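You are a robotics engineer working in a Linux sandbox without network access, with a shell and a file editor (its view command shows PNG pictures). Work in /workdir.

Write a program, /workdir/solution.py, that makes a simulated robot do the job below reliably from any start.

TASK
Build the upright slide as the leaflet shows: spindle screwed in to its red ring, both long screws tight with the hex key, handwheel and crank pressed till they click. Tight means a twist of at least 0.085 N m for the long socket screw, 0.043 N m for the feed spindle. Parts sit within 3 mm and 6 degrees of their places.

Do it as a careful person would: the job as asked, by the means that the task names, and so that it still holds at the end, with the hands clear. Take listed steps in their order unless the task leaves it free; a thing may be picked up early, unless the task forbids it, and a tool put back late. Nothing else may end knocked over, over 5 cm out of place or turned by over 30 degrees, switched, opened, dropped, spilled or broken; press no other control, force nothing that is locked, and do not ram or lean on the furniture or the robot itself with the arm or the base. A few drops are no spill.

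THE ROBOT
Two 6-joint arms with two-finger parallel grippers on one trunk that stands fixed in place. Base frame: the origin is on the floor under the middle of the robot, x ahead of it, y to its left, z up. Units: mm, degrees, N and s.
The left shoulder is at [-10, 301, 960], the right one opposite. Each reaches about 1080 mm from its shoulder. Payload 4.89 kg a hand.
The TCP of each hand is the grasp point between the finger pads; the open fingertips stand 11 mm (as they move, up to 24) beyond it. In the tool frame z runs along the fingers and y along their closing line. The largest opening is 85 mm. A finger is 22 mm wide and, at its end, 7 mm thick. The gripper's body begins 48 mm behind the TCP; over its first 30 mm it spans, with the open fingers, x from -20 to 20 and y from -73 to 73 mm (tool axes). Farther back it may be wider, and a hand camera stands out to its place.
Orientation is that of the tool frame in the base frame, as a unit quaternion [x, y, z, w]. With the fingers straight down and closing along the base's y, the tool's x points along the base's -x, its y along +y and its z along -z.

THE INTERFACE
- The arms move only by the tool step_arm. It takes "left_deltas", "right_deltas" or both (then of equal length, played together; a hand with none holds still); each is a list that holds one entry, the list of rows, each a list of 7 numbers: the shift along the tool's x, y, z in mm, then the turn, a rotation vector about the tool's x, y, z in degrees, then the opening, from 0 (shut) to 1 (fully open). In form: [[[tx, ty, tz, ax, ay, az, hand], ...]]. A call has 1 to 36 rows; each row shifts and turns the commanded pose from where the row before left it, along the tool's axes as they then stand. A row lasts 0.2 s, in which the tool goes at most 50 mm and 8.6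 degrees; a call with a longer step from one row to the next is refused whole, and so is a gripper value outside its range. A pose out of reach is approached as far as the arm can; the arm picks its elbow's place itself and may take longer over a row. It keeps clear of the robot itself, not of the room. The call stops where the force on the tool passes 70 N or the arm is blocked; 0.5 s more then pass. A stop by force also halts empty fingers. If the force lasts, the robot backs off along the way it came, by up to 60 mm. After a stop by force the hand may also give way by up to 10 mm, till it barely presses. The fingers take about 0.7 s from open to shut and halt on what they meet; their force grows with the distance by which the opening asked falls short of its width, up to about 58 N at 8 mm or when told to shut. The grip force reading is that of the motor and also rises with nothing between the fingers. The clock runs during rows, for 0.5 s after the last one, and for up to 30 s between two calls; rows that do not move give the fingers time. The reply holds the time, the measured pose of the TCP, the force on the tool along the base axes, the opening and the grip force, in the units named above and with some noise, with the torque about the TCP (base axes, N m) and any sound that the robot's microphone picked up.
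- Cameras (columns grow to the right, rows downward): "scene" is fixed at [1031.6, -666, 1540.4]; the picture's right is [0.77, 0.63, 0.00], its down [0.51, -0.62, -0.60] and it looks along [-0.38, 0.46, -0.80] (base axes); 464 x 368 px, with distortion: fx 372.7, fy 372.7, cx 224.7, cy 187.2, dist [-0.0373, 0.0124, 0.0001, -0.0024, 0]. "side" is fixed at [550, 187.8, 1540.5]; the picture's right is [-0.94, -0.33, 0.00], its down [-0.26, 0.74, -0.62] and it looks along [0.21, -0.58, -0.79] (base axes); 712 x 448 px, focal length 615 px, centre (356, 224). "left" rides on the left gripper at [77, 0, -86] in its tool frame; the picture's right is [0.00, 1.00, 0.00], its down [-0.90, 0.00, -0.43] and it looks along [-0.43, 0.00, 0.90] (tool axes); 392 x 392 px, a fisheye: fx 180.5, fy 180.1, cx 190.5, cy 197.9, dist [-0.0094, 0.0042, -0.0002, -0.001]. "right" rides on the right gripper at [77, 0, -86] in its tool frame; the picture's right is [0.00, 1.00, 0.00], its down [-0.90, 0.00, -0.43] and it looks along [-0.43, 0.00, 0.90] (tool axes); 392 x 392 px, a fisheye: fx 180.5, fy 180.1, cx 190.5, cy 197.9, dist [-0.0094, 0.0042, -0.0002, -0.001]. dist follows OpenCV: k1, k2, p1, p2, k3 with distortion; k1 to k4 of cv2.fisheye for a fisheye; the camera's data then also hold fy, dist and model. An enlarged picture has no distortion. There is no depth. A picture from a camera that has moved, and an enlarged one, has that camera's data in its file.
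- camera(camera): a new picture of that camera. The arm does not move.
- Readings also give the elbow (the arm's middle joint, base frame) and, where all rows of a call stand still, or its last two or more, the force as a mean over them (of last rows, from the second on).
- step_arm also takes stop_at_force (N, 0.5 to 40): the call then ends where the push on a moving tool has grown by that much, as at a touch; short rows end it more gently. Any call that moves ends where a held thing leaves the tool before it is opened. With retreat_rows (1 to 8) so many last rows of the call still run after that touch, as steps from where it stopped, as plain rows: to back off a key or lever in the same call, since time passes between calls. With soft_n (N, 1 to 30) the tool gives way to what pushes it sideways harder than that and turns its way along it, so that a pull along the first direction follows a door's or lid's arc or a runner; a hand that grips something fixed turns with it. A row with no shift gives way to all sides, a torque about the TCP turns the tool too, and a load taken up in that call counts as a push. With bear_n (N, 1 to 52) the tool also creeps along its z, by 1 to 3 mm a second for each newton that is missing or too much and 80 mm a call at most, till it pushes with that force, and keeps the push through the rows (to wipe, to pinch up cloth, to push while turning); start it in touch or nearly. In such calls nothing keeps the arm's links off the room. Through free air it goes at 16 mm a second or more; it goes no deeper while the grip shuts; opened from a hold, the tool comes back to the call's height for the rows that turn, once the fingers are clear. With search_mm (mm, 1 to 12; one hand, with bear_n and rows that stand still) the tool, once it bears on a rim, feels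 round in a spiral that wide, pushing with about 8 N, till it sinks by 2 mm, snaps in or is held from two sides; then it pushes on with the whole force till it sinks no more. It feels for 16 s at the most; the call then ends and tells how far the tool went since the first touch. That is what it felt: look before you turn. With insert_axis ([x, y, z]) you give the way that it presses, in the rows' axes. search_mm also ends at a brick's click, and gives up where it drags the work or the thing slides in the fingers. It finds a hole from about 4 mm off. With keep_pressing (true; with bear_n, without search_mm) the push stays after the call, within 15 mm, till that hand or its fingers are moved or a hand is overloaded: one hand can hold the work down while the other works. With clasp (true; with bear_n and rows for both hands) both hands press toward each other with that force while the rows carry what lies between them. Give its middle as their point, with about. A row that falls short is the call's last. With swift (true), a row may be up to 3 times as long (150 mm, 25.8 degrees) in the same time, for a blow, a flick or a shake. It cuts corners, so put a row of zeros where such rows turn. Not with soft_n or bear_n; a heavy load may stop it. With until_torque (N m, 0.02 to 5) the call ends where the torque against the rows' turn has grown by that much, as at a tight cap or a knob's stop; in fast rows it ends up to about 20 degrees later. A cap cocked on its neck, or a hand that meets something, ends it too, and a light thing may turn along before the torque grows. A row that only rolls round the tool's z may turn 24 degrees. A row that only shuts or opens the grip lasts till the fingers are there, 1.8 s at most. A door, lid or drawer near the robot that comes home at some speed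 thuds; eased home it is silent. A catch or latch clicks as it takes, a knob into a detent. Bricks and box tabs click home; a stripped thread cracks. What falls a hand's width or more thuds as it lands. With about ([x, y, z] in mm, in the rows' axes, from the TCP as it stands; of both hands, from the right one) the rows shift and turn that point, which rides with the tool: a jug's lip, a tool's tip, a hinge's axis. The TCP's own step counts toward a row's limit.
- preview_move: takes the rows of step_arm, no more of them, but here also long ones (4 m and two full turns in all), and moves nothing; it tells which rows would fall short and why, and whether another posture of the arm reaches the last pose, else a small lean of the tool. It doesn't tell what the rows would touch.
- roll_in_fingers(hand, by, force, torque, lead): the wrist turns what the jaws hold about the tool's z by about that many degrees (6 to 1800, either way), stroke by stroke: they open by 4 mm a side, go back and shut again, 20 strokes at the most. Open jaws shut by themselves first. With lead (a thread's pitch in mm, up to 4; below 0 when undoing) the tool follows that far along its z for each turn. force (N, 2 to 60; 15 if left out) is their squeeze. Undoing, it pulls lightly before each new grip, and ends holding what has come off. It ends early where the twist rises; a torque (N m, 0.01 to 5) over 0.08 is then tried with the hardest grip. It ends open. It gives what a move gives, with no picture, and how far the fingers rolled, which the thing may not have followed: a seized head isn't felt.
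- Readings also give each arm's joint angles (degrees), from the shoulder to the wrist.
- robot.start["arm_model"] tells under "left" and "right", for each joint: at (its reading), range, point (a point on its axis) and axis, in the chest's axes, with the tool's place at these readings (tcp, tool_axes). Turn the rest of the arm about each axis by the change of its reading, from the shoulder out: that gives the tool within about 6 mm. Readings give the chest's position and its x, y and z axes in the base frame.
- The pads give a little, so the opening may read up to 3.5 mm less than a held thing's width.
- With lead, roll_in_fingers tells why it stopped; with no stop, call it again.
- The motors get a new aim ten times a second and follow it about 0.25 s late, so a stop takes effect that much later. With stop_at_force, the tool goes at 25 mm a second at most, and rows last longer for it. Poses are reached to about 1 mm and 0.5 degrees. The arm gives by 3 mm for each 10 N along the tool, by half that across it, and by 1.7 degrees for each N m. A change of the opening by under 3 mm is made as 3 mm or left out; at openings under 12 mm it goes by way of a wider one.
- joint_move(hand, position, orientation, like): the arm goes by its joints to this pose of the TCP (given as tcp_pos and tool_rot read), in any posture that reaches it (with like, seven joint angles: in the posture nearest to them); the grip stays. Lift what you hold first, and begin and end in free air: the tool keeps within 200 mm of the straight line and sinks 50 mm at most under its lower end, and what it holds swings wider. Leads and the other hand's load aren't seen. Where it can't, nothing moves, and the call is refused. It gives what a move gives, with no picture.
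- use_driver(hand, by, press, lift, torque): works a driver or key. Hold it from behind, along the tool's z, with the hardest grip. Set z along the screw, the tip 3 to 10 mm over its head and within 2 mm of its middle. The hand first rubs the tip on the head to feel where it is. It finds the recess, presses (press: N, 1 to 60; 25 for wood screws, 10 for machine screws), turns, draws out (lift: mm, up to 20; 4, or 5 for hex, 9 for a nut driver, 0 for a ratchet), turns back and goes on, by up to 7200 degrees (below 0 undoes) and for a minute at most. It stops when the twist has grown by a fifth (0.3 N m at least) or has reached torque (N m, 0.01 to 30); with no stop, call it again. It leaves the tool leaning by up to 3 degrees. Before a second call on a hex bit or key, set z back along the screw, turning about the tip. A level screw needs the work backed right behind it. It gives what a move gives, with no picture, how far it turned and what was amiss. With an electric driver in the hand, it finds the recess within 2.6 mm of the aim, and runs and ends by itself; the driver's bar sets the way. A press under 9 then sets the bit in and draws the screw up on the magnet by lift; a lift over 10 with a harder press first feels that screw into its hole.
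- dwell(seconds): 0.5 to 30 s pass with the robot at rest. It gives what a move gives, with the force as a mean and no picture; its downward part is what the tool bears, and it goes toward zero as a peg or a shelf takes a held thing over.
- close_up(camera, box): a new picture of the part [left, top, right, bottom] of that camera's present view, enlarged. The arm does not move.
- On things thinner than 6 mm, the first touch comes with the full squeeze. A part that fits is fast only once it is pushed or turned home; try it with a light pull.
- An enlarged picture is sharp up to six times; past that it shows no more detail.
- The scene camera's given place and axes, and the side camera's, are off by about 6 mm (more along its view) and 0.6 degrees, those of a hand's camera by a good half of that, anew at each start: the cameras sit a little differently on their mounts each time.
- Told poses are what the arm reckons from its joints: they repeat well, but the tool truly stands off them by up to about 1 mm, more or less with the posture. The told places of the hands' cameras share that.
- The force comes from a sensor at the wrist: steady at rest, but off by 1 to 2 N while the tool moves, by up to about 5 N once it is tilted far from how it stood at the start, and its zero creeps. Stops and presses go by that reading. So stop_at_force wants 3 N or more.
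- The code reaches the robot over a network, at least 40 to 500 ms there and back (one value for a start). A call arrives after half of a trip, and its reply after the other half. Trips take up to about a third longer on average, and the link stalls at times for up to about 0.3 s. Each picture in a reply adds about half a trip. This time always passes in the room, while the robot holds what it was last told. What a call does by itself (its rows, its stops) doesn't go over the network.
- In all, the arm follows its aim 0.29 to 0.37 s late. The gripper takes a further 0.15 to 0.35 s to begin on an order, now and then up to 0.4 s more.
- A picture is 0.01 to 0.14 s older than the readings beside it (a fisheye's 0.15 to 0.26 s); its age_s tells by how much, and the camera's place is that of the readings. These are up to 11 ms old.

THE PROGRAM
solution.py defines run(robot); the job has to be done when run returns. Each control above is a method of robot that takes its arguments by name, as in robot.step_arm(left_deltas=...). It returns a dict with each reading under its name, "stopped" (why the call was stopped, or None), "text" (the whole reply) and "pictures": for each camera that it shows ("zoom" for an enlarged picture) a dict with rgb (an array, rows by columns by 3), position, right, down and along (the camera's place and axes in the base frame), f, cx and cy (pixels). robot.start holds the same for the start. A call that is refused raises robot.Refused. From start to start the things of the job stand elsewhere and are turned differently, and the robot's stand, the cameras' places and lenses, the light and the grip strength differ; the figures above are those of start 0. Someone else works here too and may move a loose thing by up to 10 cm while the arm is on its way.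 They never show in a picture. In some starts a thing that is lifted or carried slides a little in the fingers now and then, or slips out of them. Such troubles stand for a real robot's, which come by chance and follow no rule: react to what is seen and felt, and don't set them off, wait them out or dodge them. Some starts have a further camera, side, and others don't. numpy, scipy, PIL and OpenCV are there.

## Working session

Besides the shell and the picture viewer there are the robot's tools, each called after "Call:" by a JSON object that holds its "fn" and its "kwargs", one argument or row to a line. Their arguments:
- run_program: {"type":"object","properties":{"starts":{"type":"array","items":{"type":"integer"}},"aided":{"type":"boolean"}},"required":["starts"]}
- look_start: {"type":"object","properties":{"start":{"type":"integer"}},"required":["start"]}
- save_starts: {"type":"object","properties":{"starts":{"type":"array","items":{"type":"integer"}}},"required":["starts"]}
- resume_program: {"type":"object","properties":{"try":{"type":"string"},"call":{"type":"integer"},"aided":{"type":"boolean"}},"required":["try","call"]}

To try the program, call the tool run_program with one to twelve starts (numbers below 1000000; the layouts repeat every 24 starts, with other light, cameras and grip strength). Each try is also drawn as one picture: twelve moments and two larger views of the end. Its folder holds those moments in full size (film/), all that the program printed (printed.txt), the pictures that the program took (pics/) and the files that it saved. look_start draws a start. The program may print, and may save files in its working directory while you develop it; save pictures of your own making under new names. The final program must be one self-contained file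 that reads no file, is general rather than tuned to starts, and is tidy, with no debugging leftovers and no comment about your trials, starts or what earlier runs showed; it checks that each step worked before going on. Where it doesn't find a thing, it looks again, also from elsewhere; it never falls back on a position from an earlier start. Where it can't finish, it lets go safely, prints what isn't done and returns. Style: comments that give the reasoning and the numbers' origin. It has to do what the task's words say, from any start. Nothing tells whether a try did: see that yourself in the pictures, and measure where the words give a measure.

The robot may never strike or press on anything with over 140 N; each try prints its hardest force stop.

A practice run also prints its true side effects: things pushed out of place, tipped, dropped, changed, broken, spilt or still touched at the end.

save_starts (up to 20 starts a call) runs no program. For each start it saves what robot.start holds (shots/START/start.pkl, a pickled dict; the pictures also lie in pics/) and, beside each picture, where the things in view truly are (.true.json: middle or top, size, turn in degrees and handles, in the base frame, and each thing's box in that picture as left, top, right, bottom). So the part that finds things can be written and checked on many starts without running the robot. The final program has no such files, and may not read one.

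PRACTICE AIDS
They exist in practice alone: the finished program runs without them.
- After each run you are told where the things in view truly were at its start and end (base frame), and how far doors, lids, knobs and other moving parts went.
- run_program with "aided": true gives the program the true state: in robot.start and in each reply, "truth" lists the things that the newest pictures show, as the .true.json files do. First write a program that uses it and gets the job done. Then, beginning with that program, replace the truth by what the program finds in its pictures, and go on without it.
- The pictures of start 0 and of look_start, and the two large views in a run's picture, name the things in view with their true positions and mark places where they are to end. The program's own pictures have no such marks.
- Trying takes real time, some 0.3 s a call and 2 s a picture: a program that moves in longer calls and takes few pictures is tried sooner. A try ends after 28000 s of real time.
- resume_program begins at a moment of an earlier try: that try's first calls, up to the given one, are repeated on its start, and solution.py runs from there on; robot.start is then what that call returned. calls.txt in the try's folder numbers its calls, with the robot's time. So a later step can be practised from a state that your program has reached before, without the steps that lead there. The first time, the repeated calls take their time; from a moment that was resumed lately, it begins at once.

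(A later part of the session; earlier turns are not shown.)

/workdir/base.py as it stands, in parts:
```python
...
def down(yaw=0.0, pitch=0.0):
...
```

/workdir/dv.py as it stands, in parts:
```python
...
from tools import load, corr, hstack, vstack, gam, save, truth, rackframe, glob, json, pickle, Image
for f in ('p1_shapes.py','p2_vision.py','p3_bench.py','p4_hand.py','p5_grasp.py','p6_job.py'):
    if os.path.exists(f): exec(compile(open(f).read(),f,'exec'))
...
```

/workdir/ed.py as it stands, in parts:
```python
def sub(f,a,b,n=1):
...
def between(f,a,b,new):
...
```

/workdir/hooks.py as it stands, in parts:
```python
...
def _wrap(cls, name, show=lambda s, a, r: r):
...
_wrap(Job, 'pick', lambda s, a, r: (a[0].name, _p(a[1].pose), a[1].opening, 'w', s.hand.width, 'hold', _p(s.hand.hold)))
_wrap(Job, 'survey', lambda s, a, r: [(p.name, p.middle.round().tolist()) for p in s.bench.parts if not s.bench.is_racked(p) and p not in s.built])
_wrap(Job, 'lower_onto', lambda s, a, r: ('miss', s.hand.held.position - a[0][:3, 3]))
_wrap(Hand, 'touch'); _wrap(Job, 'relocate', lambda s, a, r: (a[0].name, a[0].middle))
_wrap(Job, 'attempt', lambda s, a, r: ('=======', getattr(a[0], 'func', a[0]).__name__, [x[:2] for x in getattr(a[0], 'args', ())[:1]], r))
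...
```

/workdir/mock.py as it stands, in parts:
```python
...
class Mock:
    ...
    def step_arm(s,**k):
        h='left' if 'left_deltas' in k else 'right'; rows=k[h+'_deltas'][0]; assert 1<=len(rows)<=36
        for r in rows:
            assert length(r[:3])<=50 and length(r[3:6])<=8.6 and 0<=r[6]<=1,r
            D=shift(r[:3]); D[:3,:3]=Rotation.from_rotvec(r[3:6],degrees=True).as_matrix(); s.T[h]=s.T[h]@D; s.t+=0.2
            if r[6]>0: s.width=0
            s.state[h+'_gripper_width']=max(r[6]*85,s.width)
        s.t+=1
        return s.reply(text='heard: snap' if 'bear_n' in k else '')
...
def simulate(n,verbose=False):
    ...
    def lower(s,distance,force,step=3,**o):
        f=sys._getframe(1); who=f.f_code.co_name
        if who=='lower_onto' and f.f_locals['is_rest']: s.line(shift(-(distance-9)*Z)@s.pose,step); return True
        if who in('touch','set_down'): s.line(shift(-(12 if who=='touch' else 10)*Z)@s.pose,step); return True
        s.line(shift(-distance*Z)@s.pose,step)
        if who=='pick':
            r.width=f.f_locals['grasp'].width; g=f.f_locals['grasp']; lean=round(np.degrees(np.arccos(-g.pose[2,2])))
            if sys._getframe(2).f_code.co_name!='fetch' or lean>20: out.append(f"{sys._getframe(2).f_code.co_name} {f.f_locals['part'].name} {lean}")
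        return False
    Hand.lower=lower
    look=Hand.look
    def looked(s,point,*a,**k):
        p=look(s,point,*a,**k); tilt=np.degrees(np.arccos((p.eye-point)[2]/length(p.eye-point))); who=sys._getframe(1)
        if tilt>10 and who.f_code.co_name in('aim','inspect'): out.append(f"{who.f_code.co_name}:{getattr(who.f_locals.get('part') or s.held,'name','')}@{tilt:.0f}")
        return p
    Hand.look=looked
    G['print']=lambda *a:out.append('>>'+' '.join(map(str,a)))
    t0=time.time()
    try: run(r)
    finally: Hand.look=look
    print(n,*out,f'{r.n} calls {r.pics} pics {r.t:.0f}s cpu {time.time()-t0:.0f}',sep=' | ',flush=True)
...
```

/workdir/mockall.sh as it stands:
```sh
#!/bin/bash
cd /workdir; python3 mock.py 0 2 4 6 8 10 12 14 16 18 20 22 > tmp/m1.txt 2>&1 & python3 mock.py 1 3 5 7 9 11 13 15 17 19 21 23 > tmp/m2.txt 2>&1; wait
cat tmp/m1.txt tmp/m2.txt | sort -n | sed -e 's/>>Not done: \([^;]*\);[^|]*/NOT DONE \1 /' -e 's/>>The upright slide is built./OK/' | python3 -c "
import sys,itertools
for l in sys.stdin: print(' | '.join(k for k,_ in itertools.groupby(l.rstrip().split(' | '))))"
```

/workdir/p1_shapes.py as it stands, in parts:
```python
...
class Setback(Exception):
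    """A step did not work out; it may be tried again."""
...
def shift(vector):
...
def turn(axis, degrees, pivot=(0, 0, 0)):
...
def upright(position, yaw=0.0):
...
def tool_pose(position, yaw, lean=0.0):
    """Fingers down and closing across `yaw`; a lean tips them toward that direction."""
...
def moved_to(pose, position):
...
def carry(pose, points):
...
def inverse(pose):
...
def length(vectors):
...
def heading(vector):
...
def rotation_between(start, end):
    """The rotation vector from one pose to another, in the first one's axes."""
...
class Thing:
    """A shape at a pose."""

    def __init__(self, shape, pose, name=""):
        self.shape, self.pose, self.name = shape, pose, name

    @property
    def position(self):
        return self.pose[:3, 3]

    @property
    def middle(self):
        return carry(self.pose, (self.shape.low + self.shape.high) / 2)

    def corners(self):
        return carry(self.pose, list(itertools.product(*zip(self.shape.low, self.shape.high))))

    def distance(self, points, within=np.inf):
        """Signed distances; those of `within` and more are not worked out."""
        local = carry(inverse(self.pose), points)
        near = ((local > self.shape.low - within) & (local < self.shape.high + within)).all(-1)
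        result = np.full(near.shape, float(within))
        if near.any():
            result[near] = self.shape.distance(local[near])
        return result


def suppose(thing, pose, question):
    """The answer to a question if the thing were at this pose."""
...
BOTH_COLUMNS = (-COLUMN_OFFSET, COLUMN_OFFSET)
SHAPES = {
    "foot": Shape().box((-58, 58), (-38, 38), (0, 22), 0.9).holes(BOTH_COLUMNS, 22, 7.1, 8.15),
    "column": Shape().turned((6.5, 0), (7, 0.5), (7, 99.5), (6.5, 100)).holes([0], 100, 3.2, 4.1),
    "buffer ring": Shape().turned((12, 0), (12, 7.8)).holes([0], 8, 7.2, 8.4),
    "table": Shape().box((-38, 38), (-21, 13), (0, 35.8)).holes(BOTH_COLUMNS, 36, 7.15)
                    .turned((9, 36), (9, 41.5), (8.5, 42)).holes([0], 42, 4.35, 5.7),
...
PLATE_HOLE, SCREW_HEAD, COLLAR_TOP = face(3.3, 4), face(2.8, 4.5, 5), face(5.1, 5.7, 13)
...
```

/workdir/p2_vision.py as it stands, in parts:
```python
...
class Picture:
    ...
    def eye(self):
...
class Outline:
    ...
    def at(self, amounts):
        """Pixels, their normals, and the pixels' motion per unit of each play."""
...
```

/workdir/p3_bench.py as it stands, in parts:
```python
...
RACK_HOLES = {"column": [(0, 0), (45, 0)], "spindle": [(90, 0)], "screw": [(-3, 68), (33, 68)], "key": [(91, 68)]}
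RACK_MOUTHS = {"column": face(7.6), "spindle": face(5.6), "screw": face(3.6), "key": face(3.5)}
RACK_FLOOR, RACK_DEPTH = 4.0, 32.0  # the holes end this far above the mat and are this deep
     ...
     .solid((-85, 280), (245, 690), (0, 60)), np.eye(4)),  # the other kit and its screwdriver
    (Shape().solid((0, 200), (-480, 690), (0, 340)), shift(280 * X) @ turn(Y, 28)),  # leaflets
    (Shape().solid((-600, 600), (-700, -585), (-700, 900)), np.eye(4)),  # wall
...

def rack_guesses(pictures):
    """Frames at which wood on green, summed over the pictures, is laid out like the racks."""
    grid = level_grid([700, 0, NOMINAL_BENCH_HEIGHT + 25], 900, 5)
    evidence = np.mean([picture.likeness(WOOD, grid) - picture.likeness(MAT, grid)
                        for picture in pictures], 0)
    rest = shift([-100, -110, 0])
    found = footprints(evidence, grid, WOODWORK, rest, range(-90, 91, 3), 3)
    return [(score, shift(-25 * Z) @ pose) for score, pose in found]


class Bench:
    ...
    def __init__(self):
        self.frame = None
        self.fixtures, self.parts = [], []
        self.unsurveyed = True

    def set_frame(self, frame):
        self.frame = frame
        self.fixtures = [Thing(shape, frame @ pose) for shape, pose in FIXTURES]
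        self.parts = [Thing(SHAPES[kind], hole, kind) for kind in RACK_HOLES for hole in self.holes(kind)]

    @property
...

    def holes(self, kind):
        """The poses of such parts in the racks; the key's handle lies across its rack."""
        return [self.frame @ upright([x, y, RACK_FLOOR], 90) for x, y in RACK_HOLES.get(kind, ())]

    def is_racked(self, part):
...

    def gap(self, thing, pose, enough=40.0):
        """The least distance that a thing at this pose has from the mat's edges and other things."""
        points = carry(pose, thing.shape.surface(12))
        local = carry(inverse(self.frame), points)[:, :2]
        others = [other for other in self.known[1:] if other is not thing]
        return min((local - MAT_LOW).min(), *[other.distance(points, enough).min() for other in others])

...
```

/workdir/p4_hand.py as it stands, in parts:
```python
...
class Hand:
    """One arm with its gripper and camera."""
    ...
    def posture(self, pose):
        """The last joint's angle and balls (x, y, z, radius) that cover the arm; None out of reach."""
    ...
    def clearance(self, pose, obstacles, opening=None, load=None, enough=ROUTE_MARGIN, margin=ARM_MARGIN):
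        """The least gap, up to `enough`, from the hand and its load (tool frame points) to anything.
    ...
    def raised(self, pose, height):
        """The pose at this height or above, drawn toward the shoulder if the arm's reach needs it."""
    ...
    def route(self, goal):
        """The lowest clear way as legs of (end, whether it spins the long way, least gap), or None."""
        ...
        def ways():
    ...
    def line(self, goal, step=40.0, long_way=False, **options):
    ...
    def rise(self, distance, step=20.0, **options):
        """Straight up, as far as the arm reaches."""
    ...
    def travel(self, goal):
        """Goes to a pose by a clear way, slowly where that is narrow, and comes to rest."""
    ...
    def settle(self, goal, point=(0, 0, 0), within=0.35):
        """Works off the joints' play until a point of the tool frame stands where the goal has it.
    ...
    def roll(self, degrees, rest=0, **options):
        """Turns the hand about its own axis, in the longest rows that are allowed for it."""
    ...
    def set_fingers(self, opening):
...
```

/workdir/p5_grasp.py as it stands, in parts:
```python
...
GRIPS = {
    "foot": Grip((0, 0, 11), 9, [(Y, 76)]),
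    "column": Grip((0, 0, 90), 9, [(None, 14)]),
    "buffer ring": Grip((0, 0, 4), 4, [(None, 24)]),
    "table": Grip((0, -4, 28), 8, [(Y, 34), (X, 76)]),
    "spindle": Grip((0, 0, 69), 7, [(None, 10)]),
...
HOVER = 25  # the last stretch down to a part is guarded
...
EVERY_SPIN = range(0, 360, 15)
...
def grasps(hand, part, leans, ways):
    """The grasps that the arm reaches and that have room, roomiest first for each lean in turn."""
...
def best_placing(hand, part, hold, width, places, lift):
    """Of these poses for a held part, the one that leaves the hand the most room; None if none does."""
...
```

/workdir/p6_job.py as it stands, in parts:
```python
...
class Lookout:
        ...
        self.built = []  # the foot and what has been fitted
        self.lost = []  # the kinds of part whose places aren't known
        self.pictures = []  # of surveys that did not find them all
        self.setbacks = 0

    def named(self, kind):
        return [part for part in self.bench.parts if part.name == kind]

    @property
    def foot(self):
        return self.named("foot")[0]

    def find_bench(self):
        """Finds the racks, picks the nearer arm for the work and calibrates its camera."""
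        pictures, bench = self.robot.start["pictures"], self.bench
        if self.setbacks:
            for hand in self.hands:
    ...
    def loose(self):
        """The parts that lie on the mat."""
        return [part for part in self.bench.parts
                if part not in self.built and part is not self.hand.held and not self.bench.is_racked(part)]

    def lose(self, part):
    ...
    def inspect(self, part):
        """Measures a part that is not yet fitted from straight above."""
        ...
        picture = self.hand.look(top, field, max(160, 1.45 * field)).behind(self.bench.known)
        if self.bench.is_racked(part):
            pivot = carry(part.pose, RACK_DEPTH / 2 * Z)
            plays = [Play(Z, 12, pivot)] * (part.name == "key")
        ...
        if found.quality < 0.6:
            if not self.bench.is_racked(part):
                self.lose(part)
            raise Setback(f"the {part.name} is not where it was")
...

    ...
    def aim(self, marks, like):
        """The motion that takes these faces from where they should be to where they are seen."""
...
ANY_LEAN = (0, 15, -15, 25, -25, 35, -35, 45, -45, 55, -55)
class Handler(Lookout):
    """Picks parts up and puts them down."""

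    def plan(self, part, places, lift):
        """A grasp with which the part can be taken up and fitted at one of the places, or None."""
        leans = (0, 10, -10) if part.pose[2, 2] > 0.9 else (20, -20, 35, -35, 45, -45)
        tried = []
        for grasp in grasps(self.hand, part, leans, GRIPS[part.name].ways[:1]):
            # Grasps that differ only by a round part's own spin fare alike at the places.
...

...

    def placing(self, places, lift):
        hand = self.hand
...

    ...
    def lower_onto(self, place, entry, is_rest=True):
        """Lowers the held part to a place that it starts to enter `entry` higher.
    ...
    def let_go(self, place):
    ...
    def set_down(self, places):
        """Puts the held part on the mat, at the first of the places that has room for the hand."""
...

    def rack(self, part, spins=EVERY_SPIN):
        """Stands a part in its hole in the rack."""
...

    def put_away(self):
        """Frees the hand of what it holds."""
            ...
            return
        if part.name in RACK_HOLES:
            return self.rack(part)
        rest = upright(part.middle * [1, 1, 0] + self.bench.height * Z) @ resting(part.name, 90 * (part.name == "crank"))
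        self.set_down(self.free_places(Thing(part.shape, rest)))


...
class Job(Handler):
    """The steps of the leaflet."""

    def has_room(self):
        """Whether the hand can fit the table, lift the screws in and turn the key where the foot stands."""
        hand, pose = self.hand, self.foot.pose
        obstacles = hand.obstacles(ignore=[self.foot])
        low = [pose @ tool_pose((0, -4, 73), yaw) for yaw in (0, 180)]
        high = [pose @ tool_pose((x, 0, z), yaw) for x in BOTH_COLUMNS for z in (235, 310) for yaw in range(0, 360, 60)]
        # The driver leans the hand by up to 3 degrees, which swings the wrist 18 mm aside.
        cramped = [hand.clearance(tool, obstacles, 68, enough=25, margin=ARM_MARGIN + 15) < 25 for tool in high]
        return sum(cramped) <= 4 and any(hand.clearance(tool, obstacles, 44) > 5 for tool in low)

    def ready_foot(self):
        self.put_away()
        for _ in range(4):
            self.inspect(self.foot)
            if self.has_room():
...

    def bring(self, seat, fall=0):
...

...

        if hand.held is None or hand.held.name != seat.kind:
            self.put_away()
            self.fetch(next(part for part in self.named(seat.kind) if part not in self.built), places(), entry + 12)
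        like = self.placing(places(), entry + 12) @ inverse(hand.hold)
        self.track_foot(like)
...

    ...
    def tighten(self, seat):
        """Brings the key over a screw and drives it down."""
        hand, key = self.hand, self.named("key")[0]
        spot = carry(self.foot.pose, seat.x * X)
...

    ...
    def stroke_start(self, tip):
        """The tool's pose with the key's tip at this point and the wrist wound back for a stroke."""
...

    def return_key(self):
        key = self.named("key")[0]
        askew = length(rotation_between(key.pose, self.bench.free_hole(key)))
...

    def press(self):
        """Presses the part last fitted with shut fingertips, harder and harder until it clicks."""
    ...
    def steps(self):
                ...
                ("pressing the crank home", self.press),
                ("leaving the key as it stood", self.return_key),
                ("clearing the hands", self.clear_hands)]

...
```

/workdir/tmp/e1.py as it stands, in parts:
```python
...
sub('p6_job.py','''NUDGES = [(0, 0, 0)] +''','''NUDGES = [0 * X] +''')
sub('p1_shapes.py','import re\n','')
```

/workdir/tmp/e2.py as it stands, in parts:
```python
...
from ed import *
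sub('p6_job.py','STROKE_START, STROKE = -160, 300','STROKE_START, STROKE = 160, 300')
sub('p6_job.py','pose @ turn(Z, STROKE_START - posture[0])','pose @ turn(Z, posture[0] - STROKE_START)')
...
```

View /workdir/tmp/v.png

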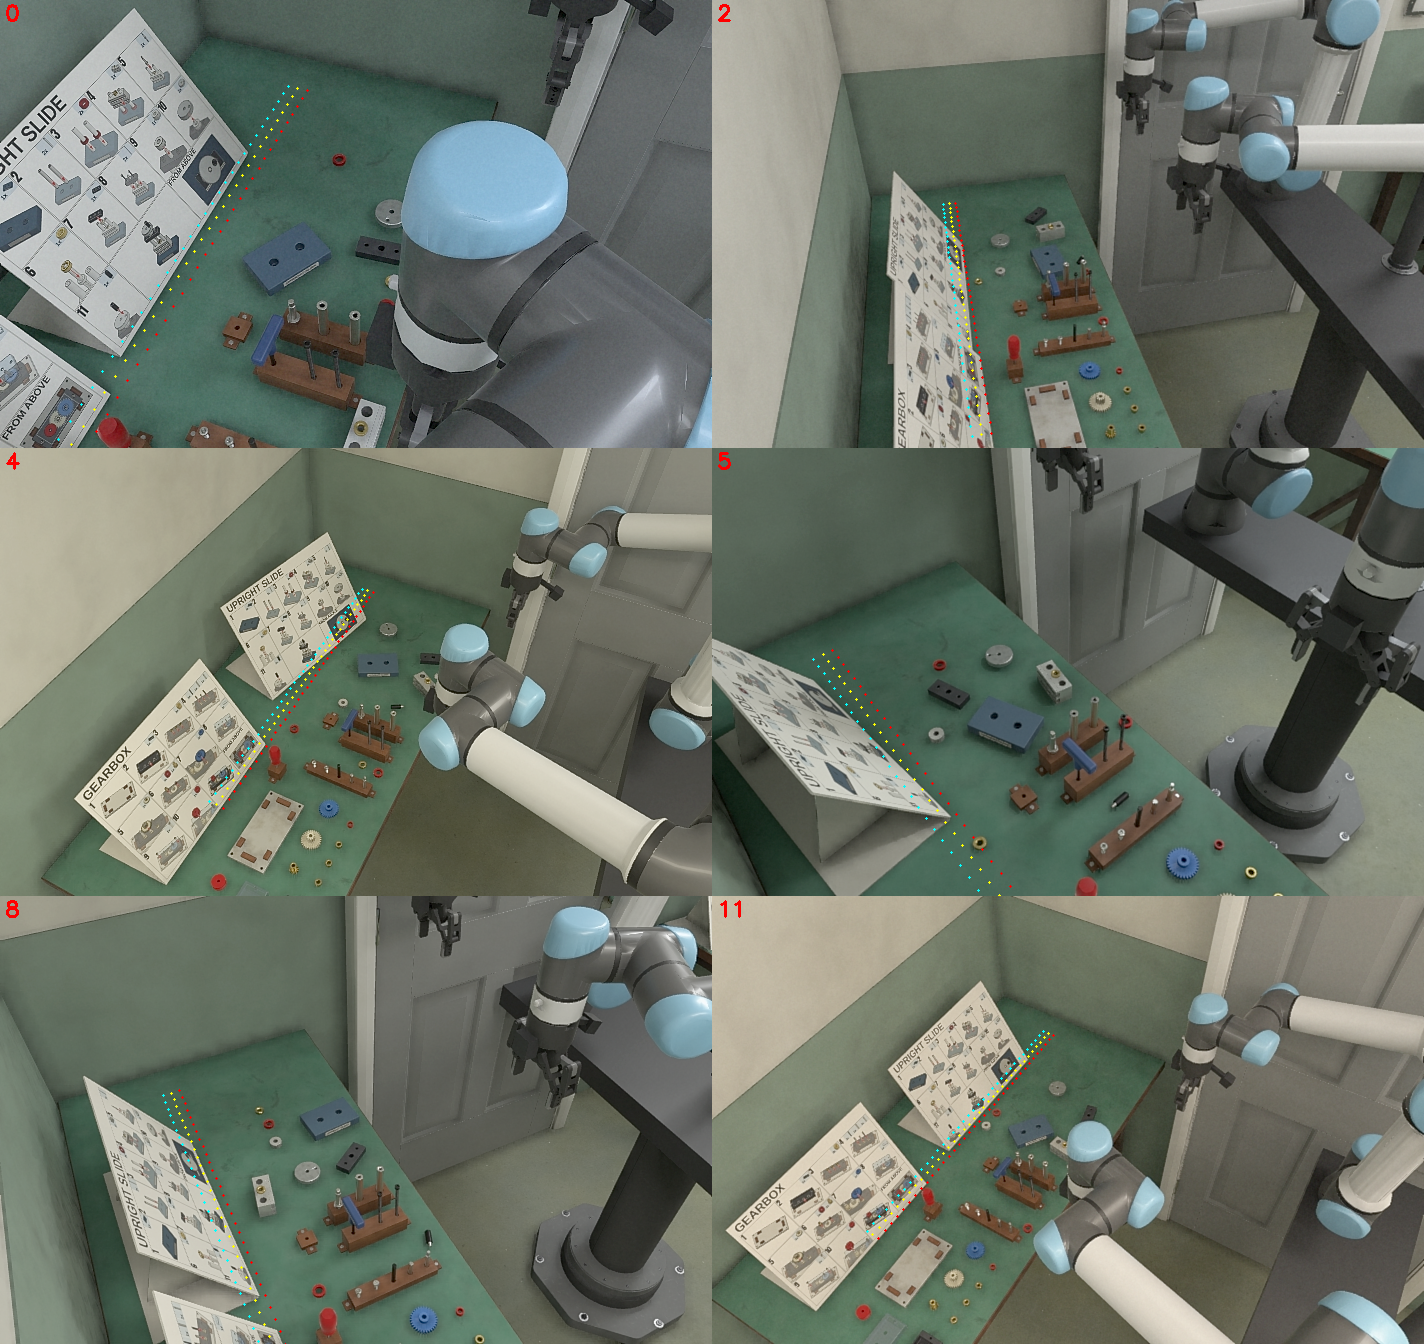

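```bash
cd /workdir; cp -r /workdir/p[1-6]_*.py tmp/ ; cat > tmp/e3.py <<'E'
import sys; sys.path.insert(0,'/workdir')
from ed import *
sub('p1_shapes.py','''    """A shape at a pose."""

    def __init__(self, shape, pose, name=""):
        self.shape, self.pose, self.name = shape, pose, name
''','''    """A shape at a pose, and the hole that it stands in, if any."""

    def __init__(self, shape, pose, name="", hole=None):
        self.shape, self.pose, self.name, self.hole = shape, pose, name, hole
''')
sub('p3_bench.py','shift(280 * X) @ turn(Y, 28)),  # leaflets','shift(287 * X) @ turn(Y, 27)),  # leaflets')
sub('p3_bench.py','''def rack_guesses(''','''# The pose of a part that stands in it, how deep it is, and the face to aim by.
Hole = namedtuple("Hole", "pose depth mouth")


def rack_guesses(''')
sub('p3_bench.py','''        self.fixtures, self.parts = [], []
''','''        self.fixtures, self.parts, self.holes = [], [], {}
''')
sub('p3_bench.py','''        self.parts = [Thing(SHAPES[kind], hole, kind) for kind in RACK_HOLES for hole in self.holes(kind)]
''','''        # The key's handle lies across its rack.
        self.holes = {kind: [Hole(frame @ upright([x, y, RACK_FLOOR], 90), RACK_DEPTH, RACK_MOUTHS[kind])
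                             for x, y in spots] for kind, spots in RACK_HOLES.items()}
        self.parts = [Thing(SHAPES[kind], hole.pose, kind, hole)
                      for kind, holes in self.holes.items() for hole in holes]
''')
between('p3_bench.py','    def holes(self, kind):','    def gap(','''    def free_holes(self, kind):
        return [hole for hole in self.holes[kind] if all(part.hole is not hole for part in self.parts)]

''')
sub('p6_job.py','part is not self.hand.held and not self.bench.is_racked(part)]','part is not self.hand.held and not part.hole]')
sub('p6_job.py','''        if self.bench.is_racked(part):
            pivot = carry(part.pose, RACK_DEPTH / 2 * Z)''','''        if part.hole:
            pivot = carry(part.pose, part.hole.depth / 2 * Z)''')
sub('p6_job.py','''            if not self.bench.is_racked(part):
                self.lose(part)''','''            if not part.hole:
                self.lose(part)''')
between('p6_job.py','    def plan(self, part','    def placing(self','''    def plans(self, part, places, lift):
        """The grasps with which a part can be taken up and fitted at one of the places."""
        leans = (0, 10, -10) if part.pose[2, 2] > 0.9 else (20, -20, 35, -35, 45, -45)
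        verdicts = {}
        for grasp in grasps(self.hand, part, leans, GRIPS[part.name].ways[:1]):
            # Grasps that differ only by a round part's own spin fare alike at the places.
            kind = (grasp.hold[:3, 2:] if len(places) > 2 else grasp.hold[:3]).round(1) + 0.0
            if kind.tobytes() not in verdicts:
                verdicts[kind.tobytes()] = best_placing(self.hand, part, grasp.hold, grasp.width, places, lift)
            if verdicts[kind.tobytes()] is not None:
                yield grasp

    def is_usable(self, grasp):
        """Whether there is a way to a grasp and it is unlike those that have gone wrong."""
        return (all(length(rotation_between(grasp.pose, pose)) > 15 for pose in self.bad_grasps[-2:])
                and self.hand.route(self.approach(grasp)) is not None)

    def approach(self, grasp):
        return self.hand.raised(shift(HOVER * Z) @ grasp.pose, grasp.pose[2, 3] + HOVER + 15)

    def fetch(self, part, places, lift):
        """Takes up a part such that it can be fitted at one of the places from `lift` above."""
        for _ in range(4):
            self.inspect(part)
            grasp = next(filter(self.is_usable, itertools.islice(self.plans(part, places, lift), 10)), None)
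            if grasp is not None:
                return self.pick(part, grasp)
            if part.hole:
                break
            self.relocate(part, lambda: any(self.plans(part, places, lift)))
        self.bad_grasps.clear()
        raise Setback(f"no way to take hold of the {part.name}")

    def pick(self, part, grasp):
        hand, hole = self.hand, part.hole
        hand.travel(self.approach(grasp))
        hand.set_fingers(grasp.opening)
        hand.settle(shift(HOVER * Z) @ grasp.pose, within=0.5)
        self.bad_grasps.append(grasp.pose)
        if hand.lower(hand.pose[2, 3] - grasp.pose[2, 3], force=6, step=2.5):
            short = hand.pose[2, 3] - grasp.pose[2, 3]
            hand.rise(1 if short < 2 else HOVER)
            if short >= 2:
                raise Setback(f"the fingers met something above the {part.name}")
        hand.set_fingers(0)
        if not -4 < hand.width - grasp.width < 2.5:
            hand.set_fingers(grasp.opening)
            hand.rise(HOVER)
            raise Setback(f"the fingers did not close on the {part.name}")
        self.bad_grasps.clear()
        self.origin = part.pose, hole
        # Closing has centred the part between the pads.
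        hold = inverse(hand.pose) @ part.pose
        hand.held, part.hole = part, None
        hand.hold = hand.rough_hold = shift(-(hold - grasp.hold)[1, 3] * Y) @ hold
        lift = hole.depth + 10 if hole else 18
        if hole and not hand.posture(shift(lift * Z) @ hand.pose):
            hand.line(self.tipping(hole) @ hand.pose)
        hand.rise(lift, step=8)

    def tipping(self, hole):
        """The lean toward the shoulder that a hole in the rack allows; it adds 8 mm to the reach."""
        inward = (self.hand.shoulder - hole.pose[:3, 3]) * [1, 1, 0]
        return turn(np.cross(Z, inward / length(inward)), 1.5, carry(hole.pose, hole.depth / 2 * Z))

    def free_places(self, part):
        """Poses on the mat and well in reach; near and roomy ones come first."""
        spots = carry(self.bench.frame, [[x, y, 0] for x in range(-40, 250, 25) for y in range(-440, 140, 25)])
        reach = length((spots - self.hand.shoulder)[:, :2])
        room = self.bench.room(spots, [part]) - np.sort(part.shape.high - part.shape.low)[1] / 2
        usable = (reach > 520) & (reach < 840) & (room > 12)
        cost = length(spots - part.middle) - 6 * np.minimum(room, 60) + 2 * np.maximum(reach - 760, 0)
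        pose = moved_to(part.pose, part.position - part.middle * [1, 1, 0])
        return [upright(spot * [1, 1, 0], spin) @ pose for spot in spots[usable][np.argsort(cost[usable])][:60]
                for spin in sorted(range(-150, 181, 30), key=abs)]

    def any_grasps(self, part):
        """A few grasps that will do for moving a part, the hand leaning as far as it must."""
        return [grasp for way in GRIPS[part.name].ways
                for grasp in itertools.islice(grasps(self.hand, part, ANY_LEAN, [way]), 6)]

    def find_move(self, part, suits, places=None):
        """A grasp and a place with which a loose part can be moved to where it `suits`, or None."""
        options = list(itertools.islice(filter(self.is_usable, self.any_grasps(part)), 6))
        for place in (places or self.free_places(part)) * bool(options):
            if self.bench.gap(part, place) > 10:
                grasp = next((grasp for grasp in options if best_placing(
                    self.hand, part, grasp.hold, grasp.width, [place], HOVER) is not None), None)
                if grasp is not None and suppose(part, place, suits):
                    return grasp, place
        return None

    def move(self, part, suits):
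        """Moves a loose part that has just been inspected to where it `suits`; False if it can't."""
        found = self.find_move(part, suits)
        if found:
            self.pick(part, found[0])
            self.set_down([found[1]])
        return bool(found)

    def relocate(self, part, suits):
        """Moves a loose part to where it `suits`, or else moves what stands in the way of that."""
        if self.move(part, suits):
            return
        home = self.key.pose

        def suits_later():
            return suppose(self.key, home, suits)

        for other in sorted([self.key, *self.loose()], key=lambda other: length(other.middle - part.middle)):
            gone = shift(-500 * Z) @ other.pose
            found = other is not part and suppose(other, gone, lambda: self.find_move(part, suits_later))
            if found and other.hole:
                self.stand(self.key, self.spare_holes(part))
                self.inspect(part)
                self.move(part, suits_later)
                return self.return_key()
            if found:
                self.inspect(other)
                if self.move(other, lambda: self.find_move(part, suits, [found[1]])):
                    return
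        self.bad_grasps.clear()
        raise Setback(f"the {part.name} is out of reach")

    def spare_holes(self, part):
        """Where the key can stand while a part is moved: in a screw's rack or in the loose head plate."""
        holes = self.bench.free_holes("screw")
        for plate in self.named("head plate"):
            if plate in self.loose() and plate is not part:
                self.inspect(plate)
                holes += [Hole(plate.pose @ shift(x * X), plate.shape.high[2], PLATE_HOLE) for x in BOTH_COLUMNS]
        return holes

''')
between('p6_job.py','    def rack(self, part','    def put_away(','''    def stand(self, part, holes, spins=EVERY_SPIN):
        """Stands a part in the first of these holes that the hand can get at."""
        hand = self.hand
        for hole in holes:
            places = [lean @ hole.pose @ turn(Z, spin) for lean in (np.eye(4), self.tipping(hole)) for spin in spins]
            if hand.held is not part and any(self.plans(part, places, hole.depth + 12)) or not part.hole and not hand.held:
                self.fetch(part, places, hole.depth + 12)
            if hand.held is part:
                place = best_placing(hand, part, hand.hold, hand.width, places, hole.depth + 12)
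                if place is not None:
                    mouth = Thing(hole.mouth, hole.pose @ shift(hole.depth * Z))
                    place = self.aim([mouth], place @ inverse(hand.hold)) @ place
                    self.lower_onto(place, hole.depth)
                    part.hole = hole
                    return self.let_go(place)
        raise Setback(f"no hole to stand the {part.name} in")

    def return_key(self):
        """Puts the key back as it stood at first, unless it is there."""
        key, home = self.key, self.bench.holes["key"][0]
        if key.hole is not home or length(rotation_between(key.pose, home.pose)) > 20:
            self.stand(key, [home], [0])

''')
sub('p6_job.py','''        if part.name in RACK_HOLES:
            return self.rack(part)
''','''        if part.name in RACK_HOLES:
            return self.stand(part, self.bench.free_holes(part.name))
''')
between('p6_job.py','''    def return_key(self):
        key = self.named("key")[0]''','    def press(','')
sub('p6_job.py','''    """Picks parts up and puts them down."""
''','''    """Picks parts up and puts them down."""

    def __init__(self, robot):
        super().__init__(robot)
        self.bad_grasps = []  # the tool's poses at grasps that have just gone wrong
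        self.origin = None  # the pose and hole from which the held part was taken
''')
sub('p6_job.py','''    def find_bench(self):''','''    @property
    def key(self):
        return self.named("key")[0]

    def find_bench(self):''')
sub('p6_job.py','hand, key = self.hand, self.named("key")[0]','hand, key = self.hand, self.key')
between('p6_job.py','    def has_room(self):','    def ready_foot(','''    def has_room(self):
        """Whether the hand can fit the table, lift the screws in and turn the key where the foot stands."""
        hand, pose = self.hand, self.foot.pose
        obstacles = hand.obstacles(ignore=[self.foot])

        def is_clear(x, z, yaws, room):
            return (hand.clearance(pose @ tool_pose((x, 0, z), yaw), obstacles, 68, enough=room) >= room for yaw in yaws)

        yaws = heading(pose[:3, 3] - hand.shoulder) - heading(pose[:3, 0]) + np.arange(-150, 151, 60)
        return (all(all(is_clear(x, 230, yaws, 15)) and sum(is_clear(x, 310, yaws, 15)) > 3 for x in BOTH_COLUMNS)
                and any(is_clear(0, 73, (0, 180), 5)))

''')
sub('p6_job.py','''        if hand.held is None or hand.held.name != seat.kind:
            self.put_away()
''','''        if hand.held is None or hand.held.name != seat.kind:
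            self.put_away()
            self.return_key()
''')
sub('p6_job.py','''    def ready_foot(self):
        self.put_away()
''','''    def ready_foot(self):
        self.put_away()
        self.return_key()
''')
sub('p6_job.py','''                ("leaving the key as it stood", self.return_key),
''','')
E
python3 tmp/e3.py; grep -n "is_racked\|free_hole(" p*.py hooks.py mock.py; python3 - <<'E'
from ed import *
sub('hooks.py','if not s.bench.is_racked(p) and','if not p.hole and')
sub('hooks.py',"_wrap(Job, 'relocate', lambda s, a, r: (a[0].name, a[0].middle))","_wrap(Job, 'relocate', lambda s, a, r: (a[0].name, a[0].middle)); _wrap(Job, 'stand', lambda s, a, r: (a[0].name, a[0].middle))")
sub('mock.py',"    Hand.lower=lower\n","""    Hand.lower=lower
    def drive(s,screw,bottom):
        h=s.hand; ob=h.obstacles(); p=s.stroke_start(carry(screw.pose,screw.shape.high*Z)-10*Z); h.line(p)
        g=min(h.clearance(p@turn(Z,a),ob,margin=5) for a in range(0,325,20))
        if g<8: out.append(f'drive gap {g:.0f}')
        h.roll(300); screw.pose=shift(-6*Z)@screw.pose; r.t+=90
    Job.drive=drive
""")
sub('mock.py','length(r[3:6])<=8.6 and','(length(r[3:6])<=8.6 or abs(r[5])<=24 and length(r[:5])==0) and')
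E
time ./mockall.sh
```

```text
plan_test.py:23:    def rack(key,spins): out.append(f'turn key {spins[0]}'); key.pose=j.bench.free_hole(key)@turn(Z,spins[0])
plan_test.py:35:        if seat.kind=='key': part.pose=j.bench.free_hole(part); continue
hooks.py:64:_wrap(Job, 'survey', lambda s, a, r: [(p.name, p.middle.round().tolist()) for p in s.bench.parts if not s.bench.is_racked(p) and p not in s.built])
0 | OK | 403 calls 78 pics 1051s cpu 17
1 | move table 15 | OK | 420 calls 80 pics 1113s cpu 17
2 | move crank 15 | OK | 423 calls 80 pics 1131s cpu 16
3 | move head plate 25 | move crank 15 | OK | 479 calls 89 pics 1225s cpu 17
4 | move buffer ring 25 | OK | 424 calls 80 pics 1117s cpu 14
5 | move crank 0 | OK | 419 calls 80 pics 1077s cpu 14
6 | move collar 25 | OK | 429 calls 80 pics 1149s cpu 31
7 | move foot 0 | OK | 423 calls 80 pics 1108s cpu 15
8 | move buffer ring 35 | move table 35 | OK | 439 calls 82 pics 1174s cpu 21
9 | move table 0 | move foot 0 | move crank 25 | OK | 461 calls 85 pics 1144s cpu 36
10 | move crank 0 | OK | 416 calls 80 pics 1063s cpu 17
11 | move foot 0 | move buffer ring 25 | move head plate 15 | move collar 25 | OK | 481 calls 86 pics 1242s cpu 41
12 | move foot 0 | move buffer ring 25 | move thrust ring 25 | move head plate 15 | move crank 0 | OK | 533 calls 96 pics 1325s cpu 23
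13 | OK | 404 calls 78 pics 1049s cpu 14
14 | OK | 400 calls 78 pics 1042s cpu 13
15 | move foot 0 | move thrust ring 15 | move head plate 15 | move crank 55 | OK | 529 calls 94 pics 1345s cpu 27
16 | move crank 0 | OK | 421 calls 80 pics 1071s cpu 16
17 | move foot 0 | move crank 15 | OK | 442 calls 82 pics 1116s cpu 16
18 | >>  setback: the table is out of reach | NOT DONE fitting the table | 144 calls 39 pics 249s cpu 8
19 | move head plate 35 | move crank 25 | OK | 431 calls 82 pics 1116s cpu 18
20 | OK | 399 calls 78 pics 1037s cpu 16
21 | >>  setback: the foot is out of reach | NOT DONE setting out the foot | 44 calls 21 pics 69s cpu 7
22 | move crank 0 | OK | 417 calls 80 pics 1072s cpu 15
23 | move head plate 35 | move crank 0 | OK | 437 calls 82 pics 1114s cpu 17
real	3m59.277s
user	7m22.681s
sys	0m1.284s
```

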